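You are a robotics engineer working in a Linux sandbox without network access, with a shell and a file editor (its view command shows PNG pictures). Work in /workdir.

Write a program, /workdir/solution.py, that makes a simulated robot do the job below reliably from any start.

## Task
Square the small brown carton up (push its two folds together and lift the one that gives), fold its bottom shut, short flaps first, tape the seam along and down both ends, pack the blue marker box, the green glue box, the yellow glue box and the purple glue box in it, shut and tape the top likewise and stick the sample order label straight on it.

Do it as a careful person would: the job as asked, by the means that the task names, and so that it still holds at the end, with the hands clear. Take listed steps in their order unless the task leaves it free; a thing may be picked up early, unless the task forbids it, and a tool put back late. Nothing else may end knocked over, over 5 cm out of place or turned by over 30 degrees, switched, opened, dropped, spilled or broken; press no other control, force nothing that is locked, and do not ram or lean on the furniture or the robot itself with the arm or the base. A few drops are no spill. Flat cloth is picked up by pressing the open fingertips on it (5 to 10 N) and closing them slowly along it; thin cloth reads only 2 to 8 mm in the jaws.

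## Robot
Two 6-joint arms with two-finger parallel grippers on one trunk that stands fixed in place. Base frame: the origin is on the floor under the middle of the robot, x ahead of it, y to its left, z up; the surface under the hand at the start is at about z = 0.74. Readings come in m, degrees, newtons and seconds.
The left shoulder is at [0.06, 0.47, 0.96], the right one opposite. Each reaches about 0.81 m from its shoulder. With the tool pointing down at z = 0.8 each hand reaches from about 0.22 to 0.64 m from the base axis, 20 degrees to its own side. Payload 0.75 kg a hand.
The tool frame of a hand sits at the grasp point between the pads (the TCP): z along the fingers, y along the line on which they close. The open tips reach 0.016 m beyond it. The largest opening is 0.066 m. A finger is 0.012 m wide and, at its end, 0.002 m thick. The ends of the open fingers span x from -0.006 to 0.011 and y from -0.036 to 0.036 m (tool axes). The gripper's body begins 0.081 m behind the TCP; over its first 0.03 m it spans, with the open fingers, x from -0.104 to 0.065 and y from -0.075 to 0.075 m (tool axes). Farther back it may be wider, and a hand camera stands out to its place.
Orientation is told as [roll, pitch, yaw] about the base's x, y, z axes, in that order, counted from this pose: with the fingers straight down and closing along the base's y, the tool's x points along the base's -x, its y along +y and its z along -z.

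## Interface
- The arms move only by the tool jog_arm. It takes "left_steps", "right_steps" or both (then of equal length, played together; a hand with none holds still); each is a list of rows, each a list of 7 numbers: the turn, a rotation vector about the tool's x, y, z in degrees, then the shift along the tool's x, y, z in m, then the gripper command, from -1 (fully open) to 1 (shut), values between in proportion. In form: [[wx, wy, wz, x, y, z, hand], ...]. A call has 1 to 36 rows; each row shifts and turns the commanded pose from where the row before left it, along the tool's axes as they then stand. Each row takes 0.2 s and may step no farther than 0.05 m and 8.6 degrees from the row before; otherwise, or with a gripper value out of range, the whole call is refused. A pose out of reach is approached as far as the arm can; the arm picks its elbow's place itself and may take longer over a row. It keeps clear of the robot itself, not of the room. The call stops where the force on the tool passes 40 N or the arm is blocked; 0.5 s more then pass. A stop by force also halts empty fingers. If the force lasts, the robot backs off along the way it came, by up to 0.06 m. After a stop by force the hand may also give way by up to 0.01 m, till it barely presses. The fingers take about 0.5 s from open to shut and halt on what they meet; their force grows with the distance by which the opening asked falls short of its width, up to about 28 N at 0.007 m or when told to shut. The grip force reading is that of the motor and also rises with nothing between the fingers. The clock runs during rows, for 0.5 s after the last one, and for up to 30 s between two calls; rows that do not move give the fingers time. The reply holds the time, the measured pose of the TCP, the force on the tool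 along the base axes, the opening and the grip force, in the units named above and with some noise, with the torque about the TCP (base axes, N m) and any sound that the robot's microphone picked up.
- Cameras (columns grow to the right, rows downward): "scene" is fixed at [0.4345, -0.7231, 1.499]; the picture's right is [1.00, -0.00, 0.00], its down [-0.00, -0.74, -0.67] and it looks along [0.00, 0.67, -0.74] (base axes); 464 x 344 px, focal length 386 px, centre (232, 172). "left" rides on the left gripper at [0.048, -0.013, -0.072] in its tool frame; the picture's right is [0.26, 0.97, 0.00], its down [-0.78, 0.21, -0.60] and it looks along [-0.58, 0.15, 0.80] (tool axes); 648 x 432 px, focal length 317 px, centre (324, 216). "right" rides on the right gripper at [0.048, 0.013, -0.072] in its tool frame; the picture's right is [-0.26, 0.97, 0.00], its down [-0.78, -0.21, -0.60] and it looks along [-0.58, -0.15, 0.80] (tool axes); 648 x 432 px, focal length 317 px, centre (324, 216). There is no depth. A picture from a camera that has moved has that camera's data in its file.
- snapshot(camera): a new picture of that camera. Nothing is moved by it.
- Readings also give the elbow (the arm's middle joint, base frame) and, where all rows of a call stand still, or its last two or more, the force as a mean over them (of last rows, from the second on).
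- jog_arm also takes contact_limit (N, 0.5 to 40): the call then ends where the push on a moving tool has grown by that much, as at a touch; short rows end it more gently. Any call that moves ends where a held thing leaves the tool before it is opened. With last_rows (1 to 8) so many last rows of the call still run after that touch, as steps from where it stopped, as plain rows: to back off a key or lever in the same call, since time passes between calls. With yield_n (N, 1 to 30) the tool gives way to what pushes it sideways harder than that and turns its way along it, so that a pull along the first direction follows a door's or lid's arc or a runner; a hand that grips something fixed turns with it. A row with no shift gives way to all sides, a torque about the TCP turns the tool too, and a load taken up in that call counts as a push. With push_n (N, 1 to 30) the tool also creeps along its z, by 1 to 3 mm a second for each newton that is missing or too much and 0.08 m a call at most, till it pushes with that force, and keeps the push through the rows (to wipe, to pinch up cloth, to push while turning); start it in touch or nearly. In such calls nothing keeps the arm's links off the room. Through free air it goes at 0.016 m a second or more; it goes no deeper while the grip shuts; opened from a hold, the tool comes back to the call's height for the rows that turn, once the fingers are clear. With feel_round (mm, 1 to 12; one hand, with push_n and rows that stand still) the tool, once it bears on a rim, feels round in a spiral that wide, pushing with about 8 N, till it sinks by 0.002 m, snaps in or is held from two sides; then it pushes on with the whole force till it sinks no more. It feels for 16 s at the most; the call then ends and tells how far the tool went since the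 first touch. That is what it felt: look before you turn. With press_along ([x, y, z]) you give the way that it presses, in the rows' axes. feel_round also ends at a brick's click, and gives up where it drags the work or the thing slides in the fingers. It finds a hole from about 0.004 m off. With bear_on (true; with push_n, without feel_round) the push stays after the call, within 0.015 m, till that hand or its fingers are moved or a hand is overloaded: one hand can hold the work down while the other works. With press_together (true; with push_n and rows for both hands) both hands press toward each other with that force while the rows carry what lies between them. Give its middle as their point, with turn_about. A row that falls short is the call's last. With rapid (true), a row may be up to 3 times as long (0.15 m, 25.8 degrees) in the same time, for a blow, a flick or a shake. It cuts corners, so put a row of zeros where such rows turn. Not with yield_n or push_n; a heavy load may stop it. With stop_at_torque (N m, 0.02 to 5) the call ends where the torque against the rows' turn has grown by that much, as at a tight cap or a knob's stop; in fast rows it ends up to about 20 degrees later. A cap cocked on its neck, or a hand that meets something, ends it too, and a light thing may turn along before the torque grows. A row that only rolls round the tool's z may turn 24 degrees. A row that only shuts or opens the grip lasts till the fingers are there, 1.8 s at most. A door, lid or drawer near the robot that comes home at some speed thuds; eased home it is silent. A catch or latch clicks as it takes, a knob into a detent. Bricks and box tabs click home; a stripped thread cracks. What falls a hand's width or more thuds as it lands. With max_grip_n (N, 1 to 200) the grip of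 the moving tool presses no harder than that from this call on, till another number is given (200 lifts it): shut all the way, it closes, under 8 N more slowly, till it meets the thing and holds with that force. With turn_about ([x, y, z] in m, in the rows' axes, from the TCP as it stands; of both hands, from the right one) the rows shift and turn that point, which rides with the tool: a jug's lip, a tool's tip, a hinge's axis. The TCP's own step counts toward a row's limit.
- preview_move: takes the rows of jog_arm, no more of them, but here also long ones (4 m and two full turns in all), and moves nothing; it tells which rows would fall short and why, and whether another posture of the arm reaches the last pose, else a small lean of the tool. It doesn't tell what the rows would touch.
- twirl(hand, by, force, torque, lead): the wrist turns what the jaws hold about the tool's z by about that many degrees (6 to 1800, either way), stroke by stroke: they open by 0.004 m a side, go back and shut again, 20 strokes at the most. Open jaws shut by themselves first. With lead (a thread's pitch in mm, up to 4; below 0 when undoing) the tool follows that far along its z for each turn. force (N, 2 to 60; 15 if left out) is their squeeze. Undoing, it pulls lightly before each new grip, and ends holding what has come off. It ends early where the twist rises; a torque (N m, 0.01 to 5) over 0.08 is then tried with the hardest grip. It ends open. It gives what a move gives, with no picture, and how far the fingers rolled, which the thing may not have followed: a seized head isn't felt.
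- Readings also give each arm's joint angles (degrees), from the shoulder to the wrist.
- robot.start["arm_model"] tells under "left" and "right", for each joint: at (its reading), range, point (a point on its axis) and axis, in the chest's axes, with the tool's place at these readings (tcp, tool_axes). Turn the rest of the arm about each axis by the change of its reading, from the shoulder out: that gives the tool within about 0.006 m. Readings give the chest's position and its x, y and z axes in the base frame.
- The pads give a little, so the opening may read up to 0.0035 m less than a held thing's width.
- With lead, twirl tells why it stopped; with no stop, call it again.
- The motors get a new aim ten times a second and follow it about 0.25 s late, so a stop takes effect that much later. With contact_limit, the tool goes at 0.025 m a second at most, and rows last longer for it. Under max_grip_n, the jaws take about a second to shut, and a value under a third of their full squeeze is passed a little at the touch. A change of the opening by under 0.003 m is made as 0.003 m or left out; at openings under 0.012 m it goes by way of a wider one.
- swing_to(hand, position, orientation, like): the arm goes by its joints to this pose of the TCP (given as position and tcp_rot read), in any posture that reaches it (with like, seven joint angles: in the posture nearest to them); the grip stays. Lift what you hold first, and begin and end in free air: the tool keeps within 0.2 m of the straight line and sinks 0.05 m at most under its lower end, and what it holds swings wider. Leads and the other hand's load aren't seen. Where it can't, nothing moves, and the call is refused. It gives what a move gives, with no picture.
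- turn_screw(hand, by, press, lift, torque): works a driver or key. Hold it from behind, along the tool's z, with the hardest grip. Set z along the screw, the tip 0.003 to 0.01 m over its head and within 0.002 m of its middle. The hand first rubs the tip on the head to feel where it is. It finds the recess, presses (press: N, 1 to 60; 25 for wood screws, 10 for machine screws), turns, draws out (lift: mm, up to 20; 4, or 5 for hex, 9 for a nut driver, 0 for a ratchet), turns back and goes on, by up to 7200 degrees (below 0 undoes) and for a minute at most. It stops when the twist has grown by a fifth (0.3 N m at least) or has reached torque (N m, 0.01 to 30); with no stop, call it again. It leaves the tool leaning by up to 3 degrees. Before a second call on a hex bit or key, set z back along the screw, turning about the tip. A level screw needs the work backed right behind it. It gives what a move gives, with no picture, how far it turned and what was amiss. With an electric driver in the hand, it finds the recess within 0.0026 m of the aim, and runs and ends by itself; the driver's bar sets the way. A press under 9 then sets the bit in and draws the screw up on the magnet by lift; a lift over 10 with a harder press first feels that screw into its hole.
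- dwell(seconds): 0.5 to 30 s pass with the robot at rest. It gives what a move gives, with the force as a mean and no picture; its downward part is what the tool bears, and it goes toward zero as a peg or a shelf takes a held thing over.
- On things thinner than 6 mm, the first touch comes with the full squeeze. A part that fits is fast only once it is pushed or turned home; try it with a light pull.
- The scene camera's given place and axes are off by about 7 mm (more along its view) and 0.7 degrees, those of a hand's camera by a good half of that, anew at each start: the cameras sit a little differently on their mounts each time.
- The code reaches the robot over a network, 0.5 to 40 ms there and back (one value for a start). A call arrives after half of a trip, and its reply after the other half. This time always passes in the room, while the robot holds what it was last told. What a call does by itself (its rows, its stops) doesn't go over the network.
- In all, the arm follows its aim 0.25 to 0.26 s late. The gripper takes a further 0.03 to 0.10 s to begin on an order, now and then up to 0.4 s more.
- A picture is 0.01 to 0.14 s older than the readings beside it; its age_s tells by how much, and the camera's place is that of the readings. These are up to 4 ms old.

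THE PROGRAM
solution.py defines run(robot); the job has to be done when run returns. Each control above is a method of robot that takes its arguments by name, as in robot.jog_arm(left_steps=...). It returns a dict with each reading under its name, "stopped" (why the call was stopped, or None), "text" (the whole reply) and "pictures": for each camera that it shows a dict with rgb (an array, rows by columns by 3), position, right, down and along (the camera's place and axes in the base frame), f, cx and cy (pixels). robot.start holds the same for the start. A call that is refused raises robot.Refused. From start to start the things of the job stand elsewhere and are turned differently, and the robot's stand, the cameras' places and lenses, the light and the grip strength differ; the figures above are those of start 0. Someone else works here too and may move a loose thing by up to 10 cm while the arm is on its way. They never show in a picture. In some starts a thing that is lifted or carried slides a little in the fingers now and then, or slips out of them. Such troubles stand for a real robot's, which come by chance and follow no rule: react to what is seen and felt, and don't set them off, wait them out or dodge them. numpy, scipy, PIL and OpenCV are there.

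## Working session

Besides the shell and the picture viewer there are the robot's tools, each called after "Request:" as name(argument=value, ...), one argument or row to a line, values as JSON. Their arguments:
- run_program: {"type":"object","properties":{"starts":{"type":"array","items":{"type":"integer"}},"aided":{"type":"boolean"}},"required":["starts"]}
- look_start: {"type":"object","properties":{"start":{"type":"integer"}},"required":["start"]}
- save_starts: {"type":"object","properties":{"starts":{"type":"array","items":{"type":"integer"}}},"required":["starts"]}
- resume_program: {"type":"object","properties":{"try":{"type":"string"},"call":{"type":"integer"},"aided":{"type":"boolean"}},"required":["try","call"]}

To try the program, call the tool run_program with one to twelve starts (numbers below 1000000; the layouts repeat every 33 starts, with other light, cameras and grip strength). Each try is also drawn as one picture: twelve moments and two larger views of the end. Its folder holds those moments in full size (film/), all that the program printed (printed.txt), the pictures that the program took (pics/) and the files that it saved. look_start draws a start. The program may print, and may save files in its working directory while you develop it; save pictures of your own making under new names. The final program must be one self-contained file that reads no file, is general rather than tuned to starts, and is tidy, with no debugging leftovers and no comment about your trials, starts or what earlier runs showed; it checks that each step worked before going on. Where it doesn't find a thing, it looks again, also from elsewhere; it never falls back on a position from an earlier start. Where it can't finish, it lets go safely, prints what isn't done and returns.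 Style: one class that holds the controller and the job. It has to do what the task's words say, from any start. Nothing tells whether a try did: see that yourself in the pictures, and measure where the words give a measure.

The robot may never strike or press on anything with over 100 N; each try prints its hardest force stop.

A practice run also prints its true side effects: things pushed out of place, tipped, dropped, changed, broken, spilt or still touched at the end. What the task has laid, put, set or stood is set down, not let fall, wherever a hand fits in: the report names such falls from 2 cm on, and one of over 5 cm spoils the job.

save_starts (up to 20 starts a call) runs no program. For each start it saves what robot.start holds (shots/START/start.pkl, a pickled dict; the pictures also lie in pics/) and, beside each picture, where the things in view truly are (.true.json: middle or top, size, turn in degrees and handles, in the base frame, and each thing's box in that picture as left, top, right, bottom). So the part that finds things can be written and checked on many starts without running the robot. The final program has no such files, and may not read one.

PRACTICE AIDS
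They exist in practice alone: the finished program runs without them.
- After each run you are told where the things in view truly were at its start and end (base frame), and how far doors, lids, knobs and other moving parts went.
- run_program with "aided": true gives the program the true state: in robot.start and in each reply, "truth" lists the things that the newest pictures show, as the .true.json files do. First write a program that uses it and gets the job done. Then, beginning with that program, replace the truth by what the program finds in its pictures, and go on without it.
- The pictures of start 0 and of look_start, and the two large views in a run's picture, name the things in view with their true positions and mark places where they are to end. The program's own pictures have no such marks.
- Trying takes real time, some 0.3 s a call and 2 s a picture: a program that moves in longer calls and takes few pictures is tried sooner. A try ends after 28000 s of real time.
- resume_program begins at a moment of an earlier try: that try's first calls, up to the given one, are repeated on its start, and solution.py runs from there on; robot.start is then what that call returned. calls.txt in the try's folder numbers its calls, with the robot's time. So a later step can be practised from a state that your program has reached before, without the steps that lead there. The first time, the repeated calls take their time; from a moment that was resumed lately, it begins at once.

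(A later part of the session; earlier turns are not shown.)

```bash
cd /workdir && cat src/40_boxes.py
```

```text
    # ---- The boxes

    def pick(self, name, hand, turn, tilt, roll=0., back=0.):
        """Take a box across its width, with the tool tilted along it. The box turns and rolls to fit the jaws."""
        def at(z):
            box = flat_pose(*self.place[name][:2], self.place[name][2] + turn, TABLE + z + abs(roll) / 3000)
            return {hand: box @ pose(size[2] / 2 * Z, rx(roll)) @ pose(-size[2] / 2 * Z) @ grasp}

        size, self.gap[hand] = BOXES[name], OPEN
        grasp = pose((-back, 0, size[2] - .004), pointing(X, tilt))
        self.park(OTHER[hand])
        self.reach(at(.1))
        self.confirm(name, hand)
        self.move(at(.045))
        self.settle(hand)
        self.move(at(0), speed=.08)
        self.grip({hand: 0}, force=15)
        self.expect(abs(self.opening(hand) - size[1]) < .006, f'the {name} box is not in the fingers')
        box = inverse(grasp)
        self.held[hand] = SimpleNamespace(name=name, pose=box, points=beads(cuboid(box, size, (size[2] / 2 + .004) * Z)),
                                          width=size[1], mass=.08, tip=TIP * Z)
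        del self.world[name]
        self.move(at(.07))
        self.inspect(hand, hand, .004)

    def put(self, hand, figures):
        """Set the box in a hand down on the table."""
        box = self.held[hand]
        low = flat_pose(*figures, TABLE + .001) @ inverse(box.pose)
        self.reach({hand: shifted(low, .07 * Z)})
        self.move({hand: low}, speed=.08)
        self.grip({hand: OPEN})
        self.held[hand] = None
        self.shift({hand: .08 * Z})
        self.note(box.name, figures)

    def fetch(self, name):
        """Take a box in the way that suits its place in the carton."""
        self.perform(partial(self.pick, name, LEFT), [(turn, PACKING[name][3], roll) for roll in (0, -10, 10) for turn in (0, 180)],
                     [LEFT], [name])

    def put_aside(self, name):
        """Move a box out of the zones, to a place from which it can be packed."""
        def free(figures):
            points = beads(resting_shape(name, figures)[name][0], .02)
            return (distance(points, self.zones).min() > .01 and distance(points, self.solids([name, 'table'])).min() > .022
                    and distance(points, [self.table]).max() == 0)

        def land(hand, *figures):
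            self.put(hand, figures)
            if self.rehearsal and not self.feasible(self.fetch, name):
                raise Trouble('the box could not be taken up again')

        def carry_off(hand, *grasp):
            self.pick(name, hand, *grasp)
            self.perform(partial(land, hand), spots, [hand])

        spots = sorted(product(np.arange(.22, .68, .02), np.arange(.16, .66, .02), (-90, -45, 0, 45, 90, 180)),
                       key=lambda f: np.hypot(f[0] - .3, f[1] - .55) + (f[2] % 90) / 1000)
        spots = list(filter(free, spots))
        grasps = sorted(product([LEFT], (0, 180, -15, 15, 165, 195, -25, 25, 155, 205), (10, -15, 25, -30, 35, 45),
                                (0, -12, 12), (0, .025)),
                        key=lambda g: 2 * abs(wrap(g[1], 180)) + abs(g[2]) + 2 * abs(g[3]) + 500 * g[4])
        if self.held[LEFT]:
            self.perform(partial(land, LEFT), spots, [LEFT])
        else:
            self.perform(carry_off, grasps, [LEFT], [name])

    def make_room(self):
        """Clear the boxes out of the carton's way, and bring it to where it can be squared up."""
        def workable(figures, wary=0):
            self.wary, self.world = wary, {name: solids for name, solids in self.world.items() if name not in BOXES}
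            if np.any(figures != self.place['carton'][:3]):
                self.drag(figures)
            self.upend()

        here = self.place['carton'][:3]
        places = [here, *np.array(list(product(np.arange(.33, .5, .02), np.arange(-.13, .18, .02), (-90, -100, -80, -72, -64))))]
        places.sort(key=lambda f: norm((f - (.43, -.05, -90)) * [1, 1, .003]) - .04 * (f is here))
        goal = next((f for wary in (1, .4, 0) for f in places if self.feasible(workable, f, wary)), None)
        self.expect(goal is not None, 'there is no room to square the carton up')
        zones = [cuboid(flat_pose(*f), (.42, .285, .1)) for f in np.linspace(here, goal, 5)]
        zones += [cuboid(flat_pose(*goal), (.24, .15, .1), -.28 * X), cuboid(flat_pose(*goal), (.32, .5, .1), (-.085, -.1, 0)),
                  cuboid(flat_pose(*FILLING), (.14, .3, .1), .14 * Y), *disc(flat_pose(*FILLING), .175, .1, (0, 0, 0))]
        self.zones = zones
        for name in sorted(BOXES, key=lambda name: -self.place[name][1]):
            if distance(beads(self.world[name][0], .02), zones).min() < .002:
                self.put_aside(name)
        for k in range(4):
            here = self.place['carton'][:3]
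            if norm((here - goal) * [1, 1, .003]) < .02 and self.feasible(workable, here):
                return
            self.drag(goal + bool(k) * np.clip(goal - here, [-.005, -.005, -1], [.005, .005, 1]))
        raise Trouble('the carton does not slide into place')

    def pack(self, name):
        """Set a box into its place in the carton."""
        def lower(lean, turn):
            def at(z, aside=0., more=0):
                box = floor @ pose((0, aside, z), ry(-lean - more) @ rx(roll)) @ pose(-height * Z, rz(yaw + turn))
                return {LEFT: box @ inverse(self.held[LEFT].pose)}

            height = BOXES[name][2] - .004
            floor = flat_pose(*self.place['carton'][:3], TABLE + .005 + height) @ pose(middle)
            off, up = -.03 if roll else .025, TABLE - floor[2, 3]
            way = [at(up + .26, off, 12), at(up + .19, off, 6), at(up + .13, off / 2), at(min(.05, up + .12))]
            self.reach(way[0])
            self.confirm('carton')
            self.move(*way[1:], speed=.1)
            self.settle(LEFT)
            self.move(at(0), speed=.03)
            self.grip({LEFT: self.held[LEFT].width + .006})
            self.held[LEFT] = None
            self.move(*way[::-1])

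        middle, yaw, roll = PACKING[name][:3]
        if name in self.world:
            if not self.feasible(self.fetch, name):
                self.put_aside(name)
            self.fetch(name)
        if self.held[LEFT]:
            self.perform(lower, product((0, 3, 6, 9), (0, 180) if roll else (0,)), [LEFT], ['carton'])
        if roll:
            self.perform(self.shove, product((0, 3, 6, 9), (0, 180)), [LEFT], ['carton'])
        self.look_inside(name)

    def shove(self, lean, turn):
        """Push the box that lies lengthwise against its wall, to leave room for those that lie crosswise."""
        def at(y, z, roll):
            R = ry(-lean) @ rx(roll) @ pointing(X, 0) @ rz(turn)
            return {LEFT: flat_pose(*self.place['carton'][:3]) @ tips(np.array([0, y, z]), R)}

        self.gap[LEFT] = 0
        self.reach(at(.005, .24, 3))
        self.move(at(.005, .06, 3))
        self.move(at(.005, .02, 3), speed=.06)
        self.move(at(.032, .02, 12), speed=.03)
        self.move(at(.015, .03, 6), at(.005, .24, 3))

    def look_inside(self, name):
        """See that a box lies in the carton, and whether that has moved."""
        self.gap[LEFT] = OPEN
        self.travel({LEFT: self.vantage(LEFT, self.rim()[:3, 3], np.array([-.02, .03, .33]))})
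        view = self.confirm('carton', LEFT)
        inside = distance(level(TABLE), [cuboid(self.rim(), (LENGTH, WIDTH, 1))]) == 0
        cast = np.median(sample(view.rgb, project(view, level(TABLE + .05)))[inside], axis=0) / view.white
        view.white, view.odds = view.white * np.sqrt(cast / cast.mean()), {}
        if np.sum(overhead([view], name, TABLE + .05)[inside] > .2) * CELL ** 2 < .001:
            self.note(name, self.place['carton'][:3])
            self.expect(False, f'the {name} box is not in the carton')
        del self.place[name]
```

```bash
cd /workdir && cat src/50_carton.py
```

```text
    # ---- The carton

    def rim(self):
        """The middle of the upper end of the standing carton."""
        return carton_pose(self.stance, self.place['carton']) @ pose(HEIGHT / 2 * Z)

    def foresee(self, stance, figures, long=0., short=0.):
        """Note how the carton should stand after a motion."""
        self.stance = stance
        self.note('carton', [*figures[:3], 2 if stance == 'flat' else 90, long, short, long, short])
        if self.rehearsal and self.nearness('carton', ['table'] + ['stand'] * (stance == 'flat')) < .004 + .006 * self.wary:
            raise Trouble('the carton would touch something')

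    def drag(self, goal):
        """Slide the flat carton under the fingertips of both hands."""
        def slide(across, tilt):
            def at(figures, z):
                points = {h: carry(flat_pose(*figures), (-.15 * SIDE[h], across, .011 + z)) for h in HANDS}
                return {h: tips(p, pointing(unit((p - SHOULDER[h]) * [1, 1, 0]), tilt)) for h, p in points.items()}

            self.gap = {h: .004 for h in HANDS}
            self.reach(at(self.place['carton'][:3], .06))
            self.confirm('carton')
            way = np.linspace(self.place['carton'][:3], goal, 4)
            self.move(at(way[0], .001), speed=.06)
            self.press({h: -7 * Z for h in HANDS})
            self.move(*(at(figures, .001) for figures in way[1:]), speed=.04, turn=10)
            self.move(at(goal, .06), pushes={h: 0 * Z for h in HANDS})
            for figures in way[2:]:
                self.foresee('flat', figures)

        self.perform(slide, product((-.04, 0, .04), (0, 9)), touching=['carton'])
        self.watch('carton')

    def site(self, best, *steps):
        """A place for the standing carton, as near as can be to the best one, at which these steps can be done."""
        def workable(figures, wary):
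            self.wary = wary
            self.foresee(self.stance, figures, *self.place['carton'][4:6])
            for step in steps:
                step()

        best = np.maximum(best, (self.table[0, 0] + .045, -1, -90))
        places = best + np.array(list(product((0, .015, .03), np.arange(-3, 5) * .015, (0, 5, -5, 10))))
        places = sorted(places, key=lambda f: norm((f - best) * [1, 1, .003]))[:50]
        return next((f for wary in (1, .4, 0) for f in places if self.feasible(workable, f, wary)), best)

    def slide(self, goal):
        """Slide the standing carton to a goal between the open fingers of both hands."""
        def action(*tilts):
            def at(figures, out=0., up=0.):
                T = flat_pose(*figures, self.rim()[2, 3] - .03 + up)
                return {h: T @ corner(SIDE[h] * (.0883 + out) * Y, pointing(-SIDE[h] * Y, tilt)) for h, tilt in zip(HANDS, tilts)}

            start, self.gap = self.place['carton'], {h: OPEN for h in HANDS}
            self.reach(at(start[:3], .045, .03))
            self.confirm('carton')
            self.move(at(start[:3], .02), at(start[:3]), speed=.05)
            self.press({h: -6 * SIDE[h] * self.rim()[:3, 1] for h in HANDS})
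            self.move(*(at(figures) for figures in np.linspace(start[:3], goal, 4)[1:]), speed=.04, turn=10)
            self.press({h: 0 * Z for h in HANDS})
            self.move(at(goal, .02), at(goal, .045, .03), speed=.05)
            self.foresee(self.stance, goal, *start[4:6])

        self.perform(action, product((78, 68, 58), repeat=2), touching=['carton'])
        self.watch('carton')

    def handily(self, best, step):
        """Do a step on the standing carton. If it stands badly for that, free the hands and slide it first."""
        if not self.feasible(step):
            self.free_hands()
            self.slide(self.site(best, step))
        step()

    def square(self):
        """Push the folds together, lift the right one, and bend the walls beyond square so that they stay there."""
        def left(out, z=0.):
            return {LEFT: T @ tips(np.array([-.2425 - out, 0, floor[LEFT] + z + .0015]), pointing(X, 45) @ rz(turn))}

        def right(radius, angle, tilt=32, z=0., pivot=0.):
            return {RIGHT: T @ corner((pivot, 0, floor[RIGHT] + BOARD + z) + radius * ry(-angle) @ X, pointing(-X, tilt))}

        def top(angle, z=0.):
            return {LEFT: T @ tips((-.18, 0, BOARD + z) + WIDTH * ry(-angle) @ X, pointing(X, 0) @ rz(turn))}

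        def span():
            return norm(carry(self.tool(LEFT), TIP * Z) - carry(self.tool(RIGHT), (-.006, 0, TIP)))

        def action(late, way):
            nonlocal turn
            turn, self.gap = way, {LEFT: 0, RIGHT: OPEN}
            self.reach({**left(.014, .07), **right(.187, shear, z=.07)})
            self.confirm('carton')
            self.move({**left(.014, .008), **right(.187, 2, z=.008)}, speed=.08)
            self.move({**left(.014, -.005), **right(.187, 2, z=-.006)}, speed=.02)
            for hand, low in {**left(.014), **right(.187, 2, z=-.001)}.items():
                floor[hand] = 0 if self.rehearsal else self.tool(hand)[2, 3] - low[2, 3]
            self.move({**left(.014, .008), **right(.187, shear, z=.008)}, speed=.04)
            self.move(*({**left(out), **right(.171 + out, shear, tilt, z)} for out in (.012, .004)), speed=.03)
            self.settle(*HANDS, tolerance=.0007)
            self.move({**left(-.002), **right(.171, shear, tilt, z)}, right(.157, shear, tilt, z), speed=.03)
            if shear < 12:
                shut = span()
                for angle, radius in (4.5, .394), (8, .39), (11, .385), (12, .376):
                    self.move(right(radius, angle, 34, pivot=-.241), speed=.04)
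                    if span() < shut - .005:
                        break
                else:
                    self.move(right(.4, 7, pivot=-.241), right(.165, 6), right(.19, 4), left(.015, .01), speed=.04)
                    self.expect(False, 'the carton does not open')
            self.move(*(right(.16, angle, np.interp(angle, [35, 95], [30, late])) for angle in range(35, 96, 10) if angle > shear), speed=.05)
            self.move(right(.157, 97, late), speed=.03)
            self.move({**left(.03, .01), **right(.157, 99, late)}, left(.1, .08), left(.12, .2), top(98, .04), speed=.1)
            self.move(top(98), speed=.05)
            self.press({LEFT: -15 * Z})
            self.move({**top(107), **right(.165, 106, late)}, speed=.05)
            self.shift({RIGHT: .06 * T[:3, 0] + .08 * Z})
            self.move(top(118), top(129, -.002), speed=.05, pushes={LEFT: -5 * Z})
            self.call('dwell', seconds=4)
            self.move(top(120), top(110), top(100), top(90), top(90, .05), speed=.08, pushes={LEFT: 0 * Z})
            self.foresee('lying', [*carry(T, -LENGTH / 2 * X)[:2], heading(T)])

        shear, turn, floor = self.place['carton'][3], 0, {h: 0. for h in HANDS}
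        T = flat_pose(*self.place['carton'][:3]) @ pose((LENGTH - WIDTH * cos(shear)) / 2 * X)
        z, tilt = ((-.0003, 32), (-.0018, 26), (.0012, 32))[self.tries % 3]
        if shear < 78:
            if self.stance == 'flat' and not self.rehearsal and not self.feasible(self.square):
                self.make_room()
                return self.square()
            self.perform(action, product((28, 38, 48), (90, -90)), touching=['carton', 'table'])
            self.watch('carton')
        return self.expect(self.place['carton'][3] > 78, 'the carton is not square')

    def upend(self):
        """Take the carton by its short bottom flaps and stand it on its top flaps."""
        def action(up, lean, *end):
            def at(angle, lift=0., back=0.):
                start, share = self.place['carton'], angle / 90
                p = (1 - share) * carry(carton_pose('lying', start), .117 * Z)[:2] + share * np.array(end)
                T = flat_pose(*p, (1 - share) * start[2] - 90 * share, TABLE + .254 * sin(angle) + .0883 * cos(angle) + lift)
                R = pointing(Y, 90 - lean)
                return {h: T @ pose(R=rx(-angle)) @ pose((-.1215 * SIDE[h], 0, up) - back * R[:, 2], R) for h in HANDS}

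            self.gap = {h: .04 for h in HANDS}
            self.reach(at(0, back=.07))
            self.confirm('carton')
            self.move(at(0, back=.04))
            self.settle(*HANDS)
            self.move(at(0), speed=.06)
            self.grip({h: 0 for h in HANDS})
            self.move(*(at(angle, .02) for angle in range(0, 91, 15)), speed=.1)
            self.move(at(90), speed=.04)
            self.grip({h: .03 for h in HANDS})
            self.shift({h: .04 * Z - .03 * X for h in HANDS})
            self.foresee('upended', [*end, -90])

        grasps = (0, 27), (0, 32), (.025, 27), (.05, 20), (.04, 27)
        ends = [x for x in (.385, .365, .345, .325) if x > min(.38, self.table[0, 0] + .07)]
        if self.stance != 'upended':
            self.square()
            self.perform(action, [(*grasp, x, 0) for grasp in grasps for x in ends], touching=['carton'])
            self.watch('carton')
        self.expect(self.stance == 'upended', 'the carton does not stand')

    def crease(self):
        """Fold both short flaps in, pinch them against their walls, and take the carton by them to where it can be shut."""
        def action(*leans):
            def at(x, z, gap=OPEN):
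                mark = {}
                for hand, lean in zip(HANDS, leans):
                    point = np.array([SIDE[hand] * (x - .1215 - gap / 2), lean / 400 - .02, z - BOARD])
                    mark[hand] = self.rim() @ tips(point, pointing(Y, lean * np.interp(x, [-.05, .04], [2, 1])))
                return mark

            self.gap = {h: OPEN for h in HANDS}
            self.reach(at(-.05, .06))
            self.confirm('carton')
            self.move(*(at(.055 * sin(a) - .004 * cos(a), .055 * cos(a) + .004 * sin(a)) for a in (-15, 0, 20, 40, 60, 80, 95)),
                      at(.05, -.022), speed=.06)
            self.insist(at(.005, -.022, .008), gaps={h: 0 for h in HANDS}, speed=.02, max_grip_n=200)
            self.call('dwell', seconds=3)
            pinched.update({h: self.opening(h) for h in HANDS})
            start, marks = self.place['carton'], []
            for figures in np.linspace(start[:3], goal, 5):
                self.foresee(self.stance, figures, start[4], 100)
                marks.append(at(.005, -.012 if self.stance == 'upended' else -.02, .008))
            self.move(*marks, at(.005, -.02, .008), speed=.08)
            self.insist(at(.052, -.022), gaps={h: OPEN for h in HANDS}, speed=.03)
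            self.move(at(.052, .02), at(-.03, .03))

        pinched, goal = {}, SEALING if self.rehearsal else self.site(SEALING, self.fold, self.tape)
        self.perform(action, product((0, 10), (18, 22)), touching=['carton'])
        self.watch('carton')
        self.expect(max(pinched.values()) < .026, 'something is in the way of a short flap')

    def insist(self, mark, **options):
        """A move in which the fingers may lose their touch with the work."""
        for _ in range(4):
            try:
                return self.move(mark, **options)
            except Trouble as trouble:
                if 'left the tool' not in str(trouble):
                    raise
        raise Trouble('the fingers keep losing their hold')

    def fold(self):
        """Fold both long flaps in at once, and hold them down till their creases have taken it."""
        def action(most):
            def at(a, z=0.):
                p = rx(a) @ (0, .002, .062) + (0, .0865, z + .002)
                tilt = np.interp(a, [0, 70], [20, most])
                return {h: self.rim() @ corner(p * (1, SIDE[h], 1), pointing(-SIDE[h] * Y, tilt)) for h in HANDS}

            first, self.gap = min(self.place['carton'][[4, 6]].min(), 0) - 18, {h: OPEN for h in HANDS}
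            self.reach(at(first, .05))
            self.confirm('carton')
            self.move(at(first))
            self.move(*(at(a) for a in np.linspace(first, 92, 9)[1:]), speed=.05)
            self.call('dwell', seconds=4)
            self.move(at(75), at(50), at(30), at(30, .04), speed=.08)
            self.foresee(self.stance, self.place['carton'], 52, 100)

        self.perform(action, [(48,), (44,), (40,)], touching=['carton'])
        self.watch('carton')
        self.expect(self.place['carton'][[4, 6]].min() > 35, 'the long flaps do not stay in')

    def turn_over(self):
        """Clamp the carton by its long walls. The right hand rolls it over, with the left fingertips for a pivot."""
        def action(share):
            def at(angle, lift=0., out=0.):
                z = max(.106 * cos(angle), -.0845 * cos(angle)) + .1233 * abs(sin(angle)) + lift
                T = flat_pose(*(start + angle / 180 * (goal - start)), TABLE + z)
                down, dip = ry(angle) @ -Z, np.interp(angle, [0, 60, 120, 180], [7, 0, 0, -9])
                return {LEFT: T @ tips((.0883 + out) * Y, pointing(-Y, 81)),
                        RIGHT: T @ tips(-(.0883 + out) * Y, frame(Y * cos(dip) + down * sin(dip), -down) @ rz(12))}

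            start, across, self.gap = self.place['carton'][:3], self.rim()[:3, 1], {LEFT: 0, RIGHT: OPEN}
            goal = start + share * (np.maximum(FILLING, (self.table[0, 0] + .045, -1, -90)) - start)
            self.reach(at(0, .04, .035))
            self.confirm('carton')
            self.move(at(0, 0, .02), at(0, 0, .006))
            self.settle(*HANDS)
            self.move(at(0), speed=.03)
            self.press({h: -14 * SIDE[h] * across for h in HANDS})
            self.move(at(0, .02), speed=.04)
            self.move(*(at(angle, .02) for angle in range(15, 181, 15)), speed=.08, turn=25)
            self.move(at(180, -.001), speed=.03)
            self.press({h: 0 * Z for h in HANDS})
            self.move(at(180, 0, .015), at(180, .04, .035), speed=.05)
            self.foresee('upright', goal)

        if self.stance != 'upright':
            self.perform(action, [(1,), (.5,), (0,)], touching=['carton'])
            self.watch('carton')

    def flare(self):
        """Bend the top flaps outward, so that there is room for the hand between them."""
        def action(side, half, flap, turns):
            def at(a, up=0., back=0.):
                return {h: self.rim() @ tips(SIDE[h] * side * (half + flap * sin(a) + .031 - back) + (flap * cos(a) - .018 + up) * Z, R)
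                        for h, R in zip(HANDS, turns)}

            self.gap = {h: OPEN for h in HANDS}
            self.reach(at(0, .04, .015))
            self.confirm('carton')
            self.move(at(0, 0, .015))
            self.move(at(0), at(12), at(25), at(38), speed=.05)
            self.call('dwell', seconds=3)
            self.move(at(15), at(15, .04))

        self.perform(partial(action, Y, .0865, LONG_FLAP), [([pointing(-X, -t)] * 2,) for t in (10, 18)], touching=['carton'])
        self.foresee('upright', self.place['carton'], -19)
        self.perform(partial(action, -X, .1215, SHORT_FLAP), [([pointing(-Y, 0), pointing(Y, t)],) for t in (25, 32, 39)],
                     touching=['carton'])
        self.foresee('upright', self.place['carton'], -19, -19)
        self.watch('carton')
```

```bash
cd /workdir && cat src/60_tape.py src/70_label.py src/80_job.py src/99_run.py
```

```text
    # ---- The tape

    def take_gun(self):
        """Take the gun by its handle, at a slant at which the butt comes to rest on the hand."""
        def action(slant, turn):
            def at(z):
                return {RIGHT: shifted(resting('gun', self.place['gun']) @ gun_grasp(slant, turn), z * Z)}

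            self.gap[RIGHT] = .05
            self.reach(at(.07))
            self.confirm('gun', RIGHT)
            self.move(at(.04))
            self.settle(RIGHT)
            self.move(at(0), speed=.06)
            self.settle(RIGHT)
            self.grip({RIGHT: 0})
            self.expect(abs(self.opening(RIGHT) - .023) < .006, 'the gun is not in the fingers')
            self.hold_gun(inverse(gun_grasp(54)), bulk=False)
            del self.world['gun']
            self.move(at(.08 + .2 * sin(54 - slant)), speed=.05)
            self.hold_gun(self.held[RIGHT].pose)

        if not self.held[RIGHT]:
            self.perform(action, product(SLANTS, (0, 9, -9)), [RIGHT], ['gun', 'table'])

    def hold_gun(self, T, bulk=True):
        """Note how the gun sits in the hand. On its way up from its place or down to it, its bulk is known to fit."""
        points = np.vstack([beads(solid) for solid in gun_solids(T)]) if bulk else carry(T, [(.02, 0, 0)])
        self.held[RIGHT] = SimpleNamespace(name='gun', pose=T, points=points, width=.024, mass=.4, tip=carry(T, ROLLER))

    def return_gun(self):
        """Lay the gun down where it was at the start."""
        def action(slant, farther, turn):
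            figures = self.home['gun'] + (farther, 0, turn)
            low = resting('gun', figures) @ gun_grasp(slant)
            self.reach({RIGHT: shifted(low, (.09 + .2 * sin(54 - slant)) * Z)})
            self.hold_gun(self.held[RIGHT].pose, bulk=False)
            self.move({RIGHT: shifted(low, (.02 + .2 * sin(54 - slant)) * Z)})
            self.move({RIGHT: low}, speed=.03)
            self.held[RIGHT] = None
            self.note('gun', figures)
            if self.rehearsal and (farther or turn) and self.nearness('gun', ['table']) < .004:
                raise Trouble('the gun would touch something')
            self.grip({RIGHT: .05})
            self.shift({RIGHT: .07 * Z})
            self.confirm('gun', RIGHT)

        if self.held[RIGHT] or norm((self.place['gun'] - self.home['gun']) * [1, 1, .002]) > .042:
            self.take_gun()
            self.park(LEFT)
            self.perform(action, product(SLANTS, (0, .015, .025), (0, 9, -9)), [RIGHT], ['gun', 'table'])

    def stroke(self):
        """Roll the tape up the far end, along the seam and down the near end, while the left hand holds the flaps."""
        def gun(x, z, rise, y=0.):
            R = np.column_stack([ry(rise) @ X, ry(rise) @ Z, -Y])
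            return {RIGHT: top @ pose((x, y, z) - R @ ROLLER, R) @ inverse(self.held[RIGHT].pose)}

        def over(z, x=-.06, y=0.):
            return {LEFT: top @ tips(np.array([x, y, z]), pointing(X, 30))}

        def beside(z, y=.06):
            return {LEFT: top @ corner(np.array([.04, y, z]), pointing(-Y, 40))}

        top, self.gap[LEFT] = self.rim() @ pose(.002 * Z), OPEN
        along = top[:3, 0]
        self.reach({**over(.15), **gun(.165, -.015, 78)})
        self.inspect(RIGHT, LEFT, .0004)
        self.confirm('carton')
        self.move(over(.06))
        self.move(over(.004), speed=.05)
        self.press({LEFT: -18 * Z})
        self.foresee(self.stance, self.place['carton'], 90, 100)
        self.move(gun(.15, -.034, 80), speed=.08)
        self.settle(RIGHT)
        self.heard = ''
        self.move(gun(.135, -.034, 80), speed=.03)
        self.press({RIGHT: 4 * Z - (9 + self.tries) * along})
        self.move(gun(.135, -.004, 76), speed=.03)
        self.move(gun(.135, .012, 74), gun(.131, .022, 72), speed=.03, pushes={RIGHT: 4 * Z})
        self.listen('rip', 'the tape does not take on the far end')
        self.settle(RIGHT, tolerance=.003)
        self.move(gun(.11, .022, 72), speed=.03, pushes={RIGHT: -2 * along})
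        self.move(gun(.108, .012, 72), speed=.02, pushes={RIGHT: -9 * Z - 2 * along})
        self.move(gun(.055, .012, 72), speed=.04)
        self.press({RIGHT: -11 * Z})
        self.move(over(.02, -.075), pushes={LEFT: 0 * Z})
        self.move(over(.04, -.09, .1), beside(.04, .1), beside(.02))
        self.move(beside(.002), speed=.04, pushes={LEFT: -15 * Z})
        self.move(gun(-.06, .012, 60), gun(-.12, .012, 50), speed=.05, pushes={RIGHT: -9 * Z - along})
        self.move(gun(-.143, .01, 45), speed=.03, pushes={RIGHT: -2 * along})
        self.settle(RIGHT, tolerance=.003)
        self.expect('snap' not in self.heard, 'the tape has torn on the seam')
        self.listen('rip', 'the tape does not run along the seam')
        self.move(gun(-.143, -.008, 42), speed=.03, pushes={RIGHT: -3 * Z})
        self.move(gun(-.135, -.01, 40), speed=.02, pushes={RIGHT: (9 + self.tries) * along - 3 * Z})
        self.move(gun(-.135, -.03, 38), speed=.03)
        self.listen('rip', 'the tape does not take on the near end')
        self.move(gun(-.16, -.026, 45), speed=.04, pushes={RIGHT: 0 * Z})
        self.move(gun(-.175, .01, 55), gun(-.19, .05, 55, -.06), speed=.04)
        self.listen('snap', 'the tape has not come off the gun')
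        self.move(beside(.06), pushes={LEFT: 0 * Z})

    def tape(self):
        self.park(LEFT)
        self.take_gun()
        self.perform(self.stroke, touching=['carton'])
        self.park(RIGHT)
        self.watch('carton', [LEFT])
        self.expect(self.place['carton'][[4, 6]].min() > 75, 'the tape does not hold the flaps')

    # ---- The label

    def take_label(self, turn, dip, yaw):
        """Pinch the end of the label that stands out from the feeder, and draw it off."""
        def at(back, x=0., z=0.):
            T = flat_pose(*self.place['label'], FEEDER_TOP - .001)
            return {RIGHT: T @ label_grasp(turn, dip, yaw, x - .042, z) @ pose(-back * Z)}

        clear, self.gap[RIGHT] = .025 + .025 * sin(yaw), .016 + .03 * sin(dip)
        self.reach(at(clear, -.004, .045))
        self.confirm('label')
        self.move(at(clear))
        self.settle(RIGHT)
        self.move(at(0), speed=.04)
        self.settle(RIGHT)
        self.grip({RIGHT: 0})
        sheet = inverse(label_grasp(turn, 0, yaw)) @ pose(R=ry(DROOP)) @ pose(.041 * X)
        self.held[RIGHT] = SimpleNamespace(name='label', pose=sheet, points=beads(cuboid(sheet, (*LABEL[:2], .02))),
                                           width=0, mass=0, tip=TIP * Z)
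        self.move(at(0, -.006, .012), at(0, -.013, .06), at(0, -.018, .12), speed=.06)

    def label_place(self):
        return self.rim() @ pose((0, -.04, .002))

    def rubber(self, x, y, z):
        return {LEFT: self.label_place() @ corner(np.array([x, y, z]), pointing(-Y, 50))}

    def lay_label(self):
        """Lay the label on the right flap, far edge first, and hold it down with the left hand while the right lets go."""
        def at(a, dip, z=0.):
            T = self.label_place() @ pose((.057, 0, z) - .098 * ry(a) @ X, ry(dip + DROOP)) @ pose(.041 * X)
            return {RIGHT: T @ inverse(held.pose)}

        held, self.gap[LEFT] = self.held[RIGHT], OPEN
        self.reach(at(38, 25, .04))
        self.travel({LEFT: self.vantage(LEFT, self.label_place()[:3, 3], np.array([.05, .1, .3]))})
        self.confirm('carton', LEFT)
        self.inspect(RIGHT, LEFT, .003, droop=5)
        self.move(at(38, 25, .02))
        self.settle(RIGHT)
        self.move(at(38, 25), at(28, 28), at(18, 35), at(9, 40), speed=.03)
        self.held[RIGHT], self.gap[LEFT] = None, .03
        self.reach(self.rubber(.03, .08, .05))
        self.move(self.rubber(.03, 0, .03), self.rubber(.03, 0, .001), speed=.05)
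        self.press({LEFT: -8 * Z})
        self.grip({RIGHT: .008})
        self.shift({RIGHT: self.rim()[:3, :3] @ (-.025, 0, .004)}, speed=.03)
        self.shift({RIGHT: self.rim()[:3, :3] @ (-.02, -.1, .06)}, speed=.06)
        self.move(self.rubber(-.04, 0, .001), speed=.04)
        self.move(self.rubber(-.04, .05, .06), pushes={LEFT: 0 * Z})

    def find_label(self):
        """How the label lies on the carton, or None."""
        self.gap[LEFT] = OPEN
        self.park(RIGHT)
        for offset in (-.02, .05, .3), (-.1, .1, .35):
            self.travel({LEFT: self.vantage(LEFT, self.label_place()[:3, 3], np.array(offset))})
            view = self.confirm('carton', LEFT)
            found = fit([view], lambda f: posed_shape('label', self.label_place() @ flat_pose(*f, 0)), np.zeros(3),
                        np.array([.02, .02, 10]))
            if found.share > .6 and found.count > 25:
                return found.figures
        return None

    def label(self):
        def action(*variant):
            self.take_label(*variant)
            self.perform(self.lay_label, touching=['carton'])

        if self.held[RIGHT]:
            self.perform(self.lay_label, touching=['carton'])
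        elif not self.tries or self.find_label() is None:
            self.park(LEFT)
            self.watch('label', [RIGHT])
            grasps = sorted(product((1, -1), (15, 22, 30, 38, 45), (0, 20, 40, 55)), key=lambda g: 2 * g[1] + g[2])
            self.perform(action, grasps, [RIGHT], ['label', 'feeder'])
        figures = self.find_label()
        self.expect(figures is not None, 'the label is not on the carton')
        self.expect(abs(figures[2]) < 8, 'the label is not straight')

    def rub_label(self):
        """Rub the label down along both sides, from its middle outward."""
        def action():
            self.gap[LEFT] = .03
            self.reach(self.rubber(0, .05, .06))
            self.confirm('carton')
            for y, x in product((-.022, .022), (.038, -.038)):
                self.move(self.rubber(0, y, .02), pushes={LEFT: 0 * Z})
                self.move(self.rubber(0, y, .001), speed=.04, pushes={LEFT: -7 * Z})
                self.move(self.rubber(x, y, .001), speed=.04)
                self.move(self.rubber(x, y, .02), speed=.06, pushes={LEFT: 0 * Z})
            self.shift({LEFT: .05 * Z})

        self.perform(action, hands=[LEFT], touching=['carton'])

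    # ---- The job

    def steps(self):
        sealing, filling = partial(self.handily, SEALING), partial(self.handily, FILLING)
        return {'look over the table': self.survey,
                'make room': self.make_room,
                'square the carton up': self.square,
                'stand it on its top': self.upend,
                'fold the short bottom flaps': self.crease,
                'fold the long bottom flaps': partial(sealing, self.fold),
                'tape the bottom': partial(sealing, self.tape),
                'put the gun down': self.return_gun,
                'turn the carton over': partial(filling, self.turn_over),
                'spread the top flaps': partial(filling, self.flare),
                **{f'pack the {name} box': partial(filling, partial(self.pack, name)) for name in BOXES},
                'fold the short top flaps': partial(sealing, self.crease),
                'fold the long top flaps': partial(sealing, self.fold),
                'tape the top': partial(sealing, self.tape),
                'put the gun back': self.return_gun,
                'stick the label on': partial(filling, self.label),
                'rub the label down': partial(filling, self.rub_label),
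                'take the hands away': partial(self.park, *HANDS)}

    def withdraw(self):
        """Take the hands off the work. What has slipped out of them lies somewhere below."""
        for hand, held in self.held.items():
            self.push[hand] = np.zeros(3)
            if held and abs(self.opening(hand) - held.width) > .007:
                T, self.held[hand] = self.tool(hand) @ held.pose, None
                self.note(held.name, [*T[:2, 3], heading(T)])
                self.doubtful.add(held.name)
        for hand in HANDS:
            with suppress(Trouble):
                self.grip({hand: 0 if self.held[hand] else max(self.gap[hand], min(OPEN, self.opening(hand) + .02))}, None)
        for hand, (back, up) in product(HANDS, ((.02, .015), (0, .04), (0, .04))):
            if self.clearance(hand, self.goal[hand]) < .06:
                with suppress(Trouble):
                    self.shift({hand: up * Z - back * self.target(hand)[:3, 2]}, speed=.06)

    def attempt(self, title, step):
        """Do a step. After trouble, take the hands away, look again at the things concerned and start it over."""
        self.doubtful = set()
        for self.tries in range(TRIES):
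            try:
                for name in sorted(self.doubtful & set(self.place) & set(self.world)):
                    self.watch(name)
                step()
                return True
            except (Trouble, self.robot.Refused) as trouble:
                print(f'Trying to {title}: {trouble}')
                self.withdraw()
        return False

    def free_hands(self):
        if self.held[LEFT]:
            self.put_aside(self.held[LEFT].name)
        if self.held[RIGHT] and self.held[RIGHT].name == 'gun':
            self.return_gun()
        if self.held[RIGHT]:
            self.grip({RIGHT: OPEN})
            self.held[RIGHT] = None

    def give_up(self):
        """Put down what the hands hold, and take them away."""
        for step in self.free_hands, partial(self.park, *HANDS):
            self.attempt('clear up', step)

    def work(self):
        steps = self.steps()
        for k, (title, step) in enumerate(steps.items()):
            if not self.attempt(title, step):
                self.give_up()
                print('Not done:', '; '.join(list(steps)[k:]))
                return
        print('The carton is packed, taped and labelled.')


def run(robot):
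    Packer(robot).work()
```

```bash
cd /workdir && cat mk.py dev.py o.sh ed.py
```

```text
"""mk.py final | lib | dev [from=RUN:STEP] [last=K] [v=K,K] [ex=FILE] [film=0] [keep=1]"""
import sys,pickle,base64,glob
src=''.join(open(f).read() for f in sorted(glob.glob('/workdir/src/[0-8]*.py')))
if sys.argv[1]=='final':
    open('/workdir/solution.py','w').write(src+open('/workdir/src/99_run.py').read());sys.exit()
open('/workdir/lib.py','w').write(src)
if sys.argv[1]=='lib': sys.exit()
o=dict(a.split('=') for a in sys.argv[2:]);st=None;first=0
if 'from' in o:
    r,k=o['from'].split(':');first=int(k);d=glob.glob(f'/workdir/runs/{r}*' if '_' not in r else f'/workdir/runs/{r}')[0]
    e=pickle.load(open(d+'/log.pkl','rb'))['states'][first];st=base64.b64encode(pickle.dumps(e));print('resume',d,'call',e[0])
open('/workdir/solution.py','w').write(src+open('/workdir/dev.py').read()+f"STATE={st!r}\nFIRST,LAST,VERBOSE,FILM,KEEP={first},{o.get('last',99)},[{o.get('v','')}],{o.get('film',1)},{o.get('keep',0)}\nTRIES={o.get('tries',3)};LENIENT={o.get('lenient',0)}\n"+(open(o['ex']).read() if 'ex' in o else ''))


import pickle,base64,traceback,time
np.set_printoptions(precision=3,suppress=True,linewidth=200)
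_out=open('out.txt','w')
def print(*a): _out.write(' '.join(str(x) for x in a)[:400 if 'Trying' not in a[0] else 130]+'\n');_out.flush()
def I(v): return '('+','.join(str(int(round(x))) for x in v)+')'
LOG=SimpleNamespace(n=0,T={},states={},views=[],step=0,calls=[],film=[],fits=[])
def true_place(T,n,stance):
    try:
        if n=='carton':
            P={k[19:]:t for k,t in T.items() if k.startswith('small brown carton')};t=P['']
            if stance=='flat': return np.r_[(np.array(t['centre'])+rz(t['yaw'])@X*.085)[:2],t['yaw']]
            W={k:np.array(P[k+' wall']['centre']) for k in('left','right','back') if k+' wall' in P};o=np.array(t['centre'])
            if 'back' in W: return np.r_[((o+W['back'])/2)[:2],t['yaw']]
            return None
        t=[T[k] for k in T if {'label':'order label','gun':'tape gun','blue':'blue marker'}.get(n,n) in k][0]
        return np.r_[t['centre'][:2],t['yaw']+(90 if n=='label' else 0)]
    except (KeyError,IndexError): return None
class Dev(Packer):
    def call(s,name,**a):
        if s.rehearsal: return None
        r=Packer.call(s,name,**a);LOG.n+=1
        if name=='snapshot': LOG.now={t['name']:t for t in r.get('truth',[])};LOG.T.update(LOG.now)
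        LOG.calls.append((LOG.n,name,{k:v for k,v in s.reply.items() if k not in('pictures','text','truth')},dict(s.goal)))
        if r.get('stopped'): print('STOP',LOG.n,r['stopped'][:110])
        h=[l[:60] for l in r['text'].split('\n') if l.startswith('heard')]
        if h: print('   ',LOG.n,*h)
        return r
    def picture(s,hand):
        v=Packer.picture(s,hand)
        if LOG.step or KEEP: LOG.views.append(dict(vars(v),odds={},rgb=cv2.imencode('.png',v.rgb)[1],n=LOG.n,step=LOG.step,truth=LOG.now,tool={h:s.tool(h) for h in HANDS},place=dict(s.place),stance=s.stance,held=dict(s.held)))
        return v
    def recognise(s,name,views,within,*a):
        b=s.place.get(name);LOG.fits=[];ok=Packer.recognise(s,name,views,within,*a);f=s.place.get(name);t=true_place(LOG.T,name,s.stance)
        if LOG.step or not ok: print('  see',LOG.n,name,'' if ok else 'NOT',*([] if f is None else [I(np.r_[f[:2]*1e3,f[2:]]),'' if b is None else 'moved'+I(np.r_[(f-b)[:2]*1e3,f[2]-b[2]]),'' if t is None else 'err'+I(np.r_[(f[:2]-t[:2])*1e3,wrap(f[2]-t[2],180)])]),*['%.2f %d'%(x.share,x.count) for x in sorted(LOG.fits,key=lambda x:-x.share)[:2]],*[s.stance,len(LOG.fits)]*(len(LOG.fits)>1))
        return ok
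    def find_label(s):
        f=Packer.find_label(s);print('  label',None if f is None else I(f*[1e3,1e3,1]),'%.2f %d'%(LOG.fits[-1].share,LOG.fits[-1].count));return f
    def inspect(s,*h,**k):
        LOG.fits=[];Packer.inspect(s,*h,**k)
        for f in LOG.fits: print('  inspect',LOG.n,I(f.figures*[1e3,1e3,1e3,1,1,1]),'%.2f %d'%(f.share,f.count),'doubt',I(f.doubt*[1e4,1e4,1e4,10,10,10]))
    def confirm(s,*a):
        try:
            LOG.fits=[];b=s.place[a[0]]
            try: return Packer.confirm(s,*a)
            finally:
                for f in LOG.fits: print('  conf',LOG.n,a[0],I((f.figures-b)[:3]*[1e3,1e3,1]),f.count,f.wrong)
        except Trouble as e:
            if not LENIENT: raise
            print('  (would stop)',e)
    def look_inside(s,n):
        try: Packer.look_inside(s,n)
        finally:
            f=true_place(LOG.T,'carton','upright');o='  inside'
            for b in BOXES:
                t=[t for k,t in LOG.now.items() if k.startswith(b) and 'box' in k]
                if t and f is not None and b not in s.world: f[2]=wrap(f[2],180);o+=' '+b[0]+I(np.r_[carry(inverse(flat_pose(*f)),t[0]['centre'])*1e3,wrap(t[0]['yaw']-f[2],180),t[0]['tilt']])
            print(o)
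    def cstr(s):
        o=''
        for t in sorted(LOG.now.values(),key=lambda t:t['name']):
            n=t['name']
            if n=='small brown carton': o=f"B{I(np.array(t['centre'])*1e3)} y{t['yaw']:.0f} t{t['tilt']} "+o
            elif 'now' in t and (abs(t['now'])>2.5) and 'back wall' not in n and 'right wall' not in n: o+=''.join(w[0] for w in n.split()[3:] if w!='flap').upper()+f"{t['now']:.0f} "
        return o
    def tell(s,tag='',hands=HANDS,snap=True):
        if s.rehearsal: return
        if snap: LOG.film.append((LOG.n+1,LOG.step,cv2.imencode('.jpg',s.call('snapshot',camera='scene')['pictures']['scene']['rgb'])[1]))
        o=f'[{LOG.n}] {tag} '
        for h in hands: o+=f"{h[0].upper()}{I(s.tool(h)[:3,3]*1e3)} e{I((s.tool(h)-s.target(h))[:3,3]*1e3)} F{I(s.reply[h+'_ft_force'])} g{s.opening(h)*1e3:.0f}| "
        if snap and getattr(s.held[RIGHT],'name','')=='gun' and RIGHT in hands and 'blue tape gun' in LOG.now:
            t=LOG.now['blue tape gun'];T=s.tool(RIGHT);y=T[:3,1]*np.sign(s.held[RIGHT].pose[1,1]);d=np.array(t['centre'])-t['handles'][0];x=unit(d-y*(d@y))
            G=pose(t['centre'],np.c_[x,y,np.cross(x,y)])@pose(R=rz(np.degrees(np.arcsin(d@y/norm(d))-np.arcsin(.017/norm(d)))));W=inverse(s.rim()@pose(.002*Z))
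            o+='roller'+I(carry(W@G,ROLLER)*1e3)+' model'+I(carry(W@T@s.held[RIGHT].pose,ROLLER)*1e3)+' '
        print(o+(s.cstr() if snap else ''))
    def move(s,*marks,**o):
        try: Packer.move(s,*marks,**o)
        finally:
            if LOG.step in VERBOSE and not s.rehearsal: s.tell('',[h for h in HANDS if any(h in m for m in marks)])
    def feasible(s,action,*v):
        return Packer.feasible(s,action,*v)
    def perform(s,action,variants=((),),hands=HANDS,touching=()):
        def told(*v):
            if not s.rehearsal: print('  do',getattr(action,'__name__',None) or action.func.__name__,str([x if isinstance(x,(str,int)) else round(float(x),3) for x in v if np.isscalar(x)]),[s.flip[h] for h in hands])
            return action(*v)
        return Packer.perform(s,told,variants,hands,touching)
    def attempt(s,title,step):
        if title not in s.steps(): return Packer.attempt(s,title,step)
        k=list(s.steps()).index(title)
        if k<FIRST: return True

        LOG.step=k;LOG.states[k]=(LOG.n,pickle.dumps({k:v for k,v in vars(s).items() if k not in('robot','reply')}),pickle.dumps(LOG.T))
        if k>LAST: raise KeyboardInterrupt
        print(f'== {k} {title} n{LOG.n} t{s.reply["time"]:.0f}')
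        try: return Packer.attempt(s,title,step)
        finally:
            if FILM: s.tell('end',[])
_fit=fit
def fit(*a,**k):
    f=_fit(*a,**k);LOG.fits.append(f);return f
def run(robot):
    c=Dev(robot)
    if STATE:
        n,st,T=pickle.loads(base64.b64decode(STATE));LOG.n=n;vars(c).update(pickle.loads(st));LOG.T=pickle.loads(T);c.home=c.home or dict(c.place)
    if STATE and 'scene' not in c.white: c.align_scene();print('scene',I(c.lens[:3,3]*1e3),I(rotvec(c.lens[:3,:3])*10),LOG.fits[-1].share,LOG.fits[-1].count)
    try: job(c)
    except KeyboardInterrupt: pass
    except Exception: _out.write(traceback.format_exc()[-700:])
    finally:
        print('time',c.reply['time'],'calls',LOG.n);pickle.dump(vars(LOG),open('log.pkl','wb'))
def job(c): c.work()
cd /workdir; tail -n +${1:-1} $(ls -d runs/[0-9]*|tail -1)/out.txt | grep -v '^ *[~^]*$' | cut -c1-${2:-190}
import os
os.chdir('/workdir')
def sub(f,a,b):
    import glob
    f=glob.glob(f'src/{f}*')[0] if f[0].isdigit() else f
    s=open(f).read();assert s.count(a)==1,(f,s.count(a),a);open(f,'w').write(s.replace(a,b,1))
```

```bash
cd /workdir && cat dry.py t_k.py sv.py t_p.py; nproc; ls runs | tail -15
```

```text
"""kinematic dry run of the whole job on layouts; everything goes as foreseen"""
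import lib,sys,json,glob,pickle,time,traceback,os
from lib import *
np.set_printoptions(precision=3,suppress=True,linewidth=220)
def layout(s):
    T={}
    for f in glob.glob(f'shots/{s}/pics/*.true.json'):
        for t in json.load(open(f))['things']: T[t['name']]=t
    for f in glob.glob(f'runs/065_start{s}/views.pkl'): T.update(pickle.load(open(f,'rb'))[1])
    if os.path.exists('layouts.pkl'): T.update(pickle.load(open('layouts.pkl','rb')).get(s,{}).get('T',{}))
    return T
from t_v import truth
class D(Packer):
    def __init__(c,s):
        Packer.__init__(c,SimpleNamespace(start={h+k:v for h in HANDS for k,v in(('_tcp_rot',[0,0,0]),('_position',[0,0,0]),('_joint angles',[0]*7),('_finger_gap',0))}))
        c.goal={h:REST for h in HANDS};T=layout(s);c.why={};c.adrift={h:False for h in HANDS};c.moved=[]
        c.mount={h:pose([.048,-.013*SIDE[h],-.072],frame([-.58,.15*SIDE[h],.8],[.26*SIDE[h],.97,0])) for h in HANDS}
        for n in('carton','gun','label',*BOXES):
            try: f=truth(T,n)
            except (IndexError,KeyError):
                if n!='gun': raise Trouble('no '+n)
                f=np.array([.45,-.58,0])
            if n in('label','gun'): f[2]=wrap(f[2],180)
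            c.note(n,np.r_[f,2,0,0,0,0] if n=='carton' else f)
        P=np.vstack([np.vstack(c.world[n]) for n in c.world if n in c.place and n!='gun'])
        dy=np.clip(c.place['carton'][1]+.085,-.1,.12)
        c.home=dict(c.place);c.table=block([P[:,0].min()-.03,-.7,0],[.8,max(P[:,1].max()+.01,.47),1]);c.world['leaflet']=[cuboid(flat_pose(max(.62,c.place['carton'][0]+.25),0,0)@pose(R=ry(35)),(.03,.5,.34),(.01,0,.17))]
        L=pickle.load(open('layouts.pkl','rb')).get(s) if os.path.exists('layouts.pkl') else None
        if os.path.exists(f'/tmp/sv{s}.pkl'): L=pickle.load(open(f'/tmp/sv{s}.pkl','rb'))
        if L: c.table=L['table'];c.world['leaflet']=L['world']['leaflet']
    def survey(c): pass
    def call(c,*a,**k): pass
    def expect(c,good,t):
        if 'no room' in t and not good: raise Trouble(t)
    def tool(c,h): return c.target(h)
    def confirm(c,*a): pass
    def inspect(c,*a,**k): pass
    def find_label(c): c.park(RIGHT);return np.zeros(3)
    def look_inside(c,n): c.gap[LEFT]=OPEN;c.travel({LEFT:c.vantage(LEFT,c.rim()[:3,3],np.array([-.02,.03,.33]))})
    def picture(c,h): pass
    def recognise(c,*a): return True
    def slide(c,g):
        if not c.rehearsal: c.moved.append('slide'+c.title[:9]+str(np.round(g,3)))
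        Packer.slide(c,g)
    def put_aside(c,n):
        if c.rehearsal: return Packer.put_aside(c,n)
        WHY.clear();c.moved.append('?'+n[0]+str(np.round(c.place[n],2)));Packer.put_aside(c,n);c.moved.pop();c.moved.append(n[0])
    def play(c,paths,hold=1,gaps=None,pushes=None,**o):
        if c.rehearsal: return c.imagine(paths,gaps or {})
        c.gap.update(gaps or {})
        for h in paths: c.goal[h]=paths[h][-1]
    def joints(c,h): return getattr(c,'goal',{h:REST})[h]
    def imagine(c,paths,gaps):
        try: Packer.imagine(c,paths,gaps)
        except Trouble as e:
            x=''
            for h in paths:
                q=np.array(paths[h])
                if h in str(e) and 'limits' in str(e): x='torque' if c.strength(h,q).min()<0 else str(np.round(q[np.minimum(leeway(q)-2.5,np.abs(q[:,4])-10).argmin()]))
                if h in str(e) and 'touch' in str(e):
                    ce,r=c.body(h,q);x=str({n:(float(round(d.min(),3)),int(d.min(0).argmin())-len(r)) for n in c.world if n not in c.touching for d in [distance(ce,c.world[n])-r] if d.min()<.001})
            raise Trouble(str(e)+' '+x)
    def feasible(c,action,*v):
        def a(*v):
            try: action(*v)
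            except Trouble as e:
                tb=[f for f in traceback.extract_tb(e.__traceback__) if f.filename.endswith('lib.py') and f.name not in('move','reach','travel','play','imagine','shift','perform','park','grip','press','insist')]
                if 'cannot get at' not in str(e): WHY.append((tb[-1].lineno if tb else 0,str(e),v,dict(c.flip)))
                raise
        return Packer.feasible(c,a,*v)
WHY=[]
SRC=open('lib.py').read().split('\n')
def go(s,verbose=6,start=None,stop=None):
    t0=time.time()
    try: c=D(s)
    except Trouble as e: return f'{s} {e}'
    o=f'{s:2d} '
    for title,step in c.steps().items():
        WHY.clear();c.title=title
        try: step()
        except Trouble as e:
            o+=f'{c.moved} FAIL {title}: {e}';seen=set()
            for l,w,v,fl in sorted(WHY,key=lambda w:-w[0]):
                if (l,w[:22]) not in seen and len(seen)<verbose: seen.add((l,w[:22]));o+=f'\n      {SRC[l-1].strip()[:70]} | {w} {list(fl.values())}'
            return o
        if title in('make room','fold the short bottom flaps','fold the short top flaps'): o+='%.2f,%.2f,%.0f '%tuple(c.place['carton'][:3])
    return o+' '.join(c.moved)+' ok %.0fs'%(time.time()-t0)
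if __name__=='__main__':
    from multiprocessing import Pool
    S=[int(a) for a in sys.argv[1:]] or range(33)
    with Pool(2) as p:
        ok=[]
        for o in p.imap(partial(go,verbose=6 if len(S)<4 else 2),S):
            if ' ok ' in o and len(S)>8 and 'slide' not in o: ok.append(o[:2]+'/'+o.split()[-1])
            else: print(o,flush=True)
        print('ok',*ok)
from t_p import *
def at(s,stance,flaps,fn,f=SEALING):
    c=D(s);c.world={k:v for k,v in c.world.items() if k not in BOXES};c.stance=stance;c.note('carton',[*f,90,*flaps,*flaps]);WHY.clear();c.title=''
    try: fn(c);print(s,'ok')
    except Trouble as e:
        print(s,e,[f.line[:50] for f in traceback.extract_tb(e.__traceback__)][-4:]);why(6);return c
if __name__=='__main__':
    at(7,'upended',(52,100),D.tape)
    for s in 5,15,20,28:
        c=at(s,'upright',(90,100),D.label)
        if c: print(c.goal,c.clearance(RIGHT,c.goal[RIGHT]),c.strength(RIGHT,c.goal[RIGHT]))
import pickle,glob,sys,os
import lib
from lib import *
np.set_printoptions(precision=3,suppress=True,linewidth=200)
# harvest surveys into layouts.pkl and print errors of the survey
src=open('dev.py').read();exec(src[src.index('def true_place'):src.index('class Dev')])
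L=pickle.load(open('layouts.pkl','rb')) if os.path.exists('layouts.pkl') else {}
for d in sorted(sum((glob.glob(f'runs/{r}_*') for r in sys.argv[1:]),[])):
    s=int(d.split('start')[1]);S=pickle.load(open(d+'/log.pkl','rb'))['states']
    if 1 not in S: print(s,'no survey');continue
    st=pickle.loads(S[1][1]);T=pickle.loads(S[1][2]);o=f'{s%33:2d} {s} '
    for n,f in st['place'].items():
        t=true_place(T,n,'flat')
        if t is not None:
            e=np.r_[(f[:2]-t[:2])*1e3,wrap(f[2]-t[2],180)]
            if np.abs(e).max()>4: o+=f' {n} err{np.round(e)}'
    print(o,'gun',st['place']['gun'],'label',st['place']['label'],'edge %.2f'%st['table'][0,0])
    if T: L[s%33]=dict(T=T,table=st['table'],world=st['world'])
pickle.dump(L,open('layouts.pkl','wb'))
from dry import *
from collections import Counter
import re
def why(n=12):
    C=Counter((SRC[l-1].strip()[:45],re.sub(r'\[.*\]|\(-?0[^)]*\)','',w)[4:]) for l,w,v,f in WHY)
    for k,m in C.most_common(n): print(m,*k)
if __name__=='__main__':
  for s in map(int,sys.argv[1:]):
    c=D(s);print(s,{n:np.round(f[:3],2).tolist() for n,f in c.place.items() if n in BOXES})
    for title,step in c.steps().items():
        WHY.clear();c.title=title
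        try: step()
        except Trouble as e: print(title,c.moved,e,{n:np.round(f[:3],2).tolist() for n,f in c.place.items() if n in BOXES});why(7);break
2
075_start26
076_start26
077_start26
078_start26
079_start26
080_start26
081_start26
082_start26
083_start33
083_start34
083_start39
083_start40
084_start34
085_start34
086_start39
```

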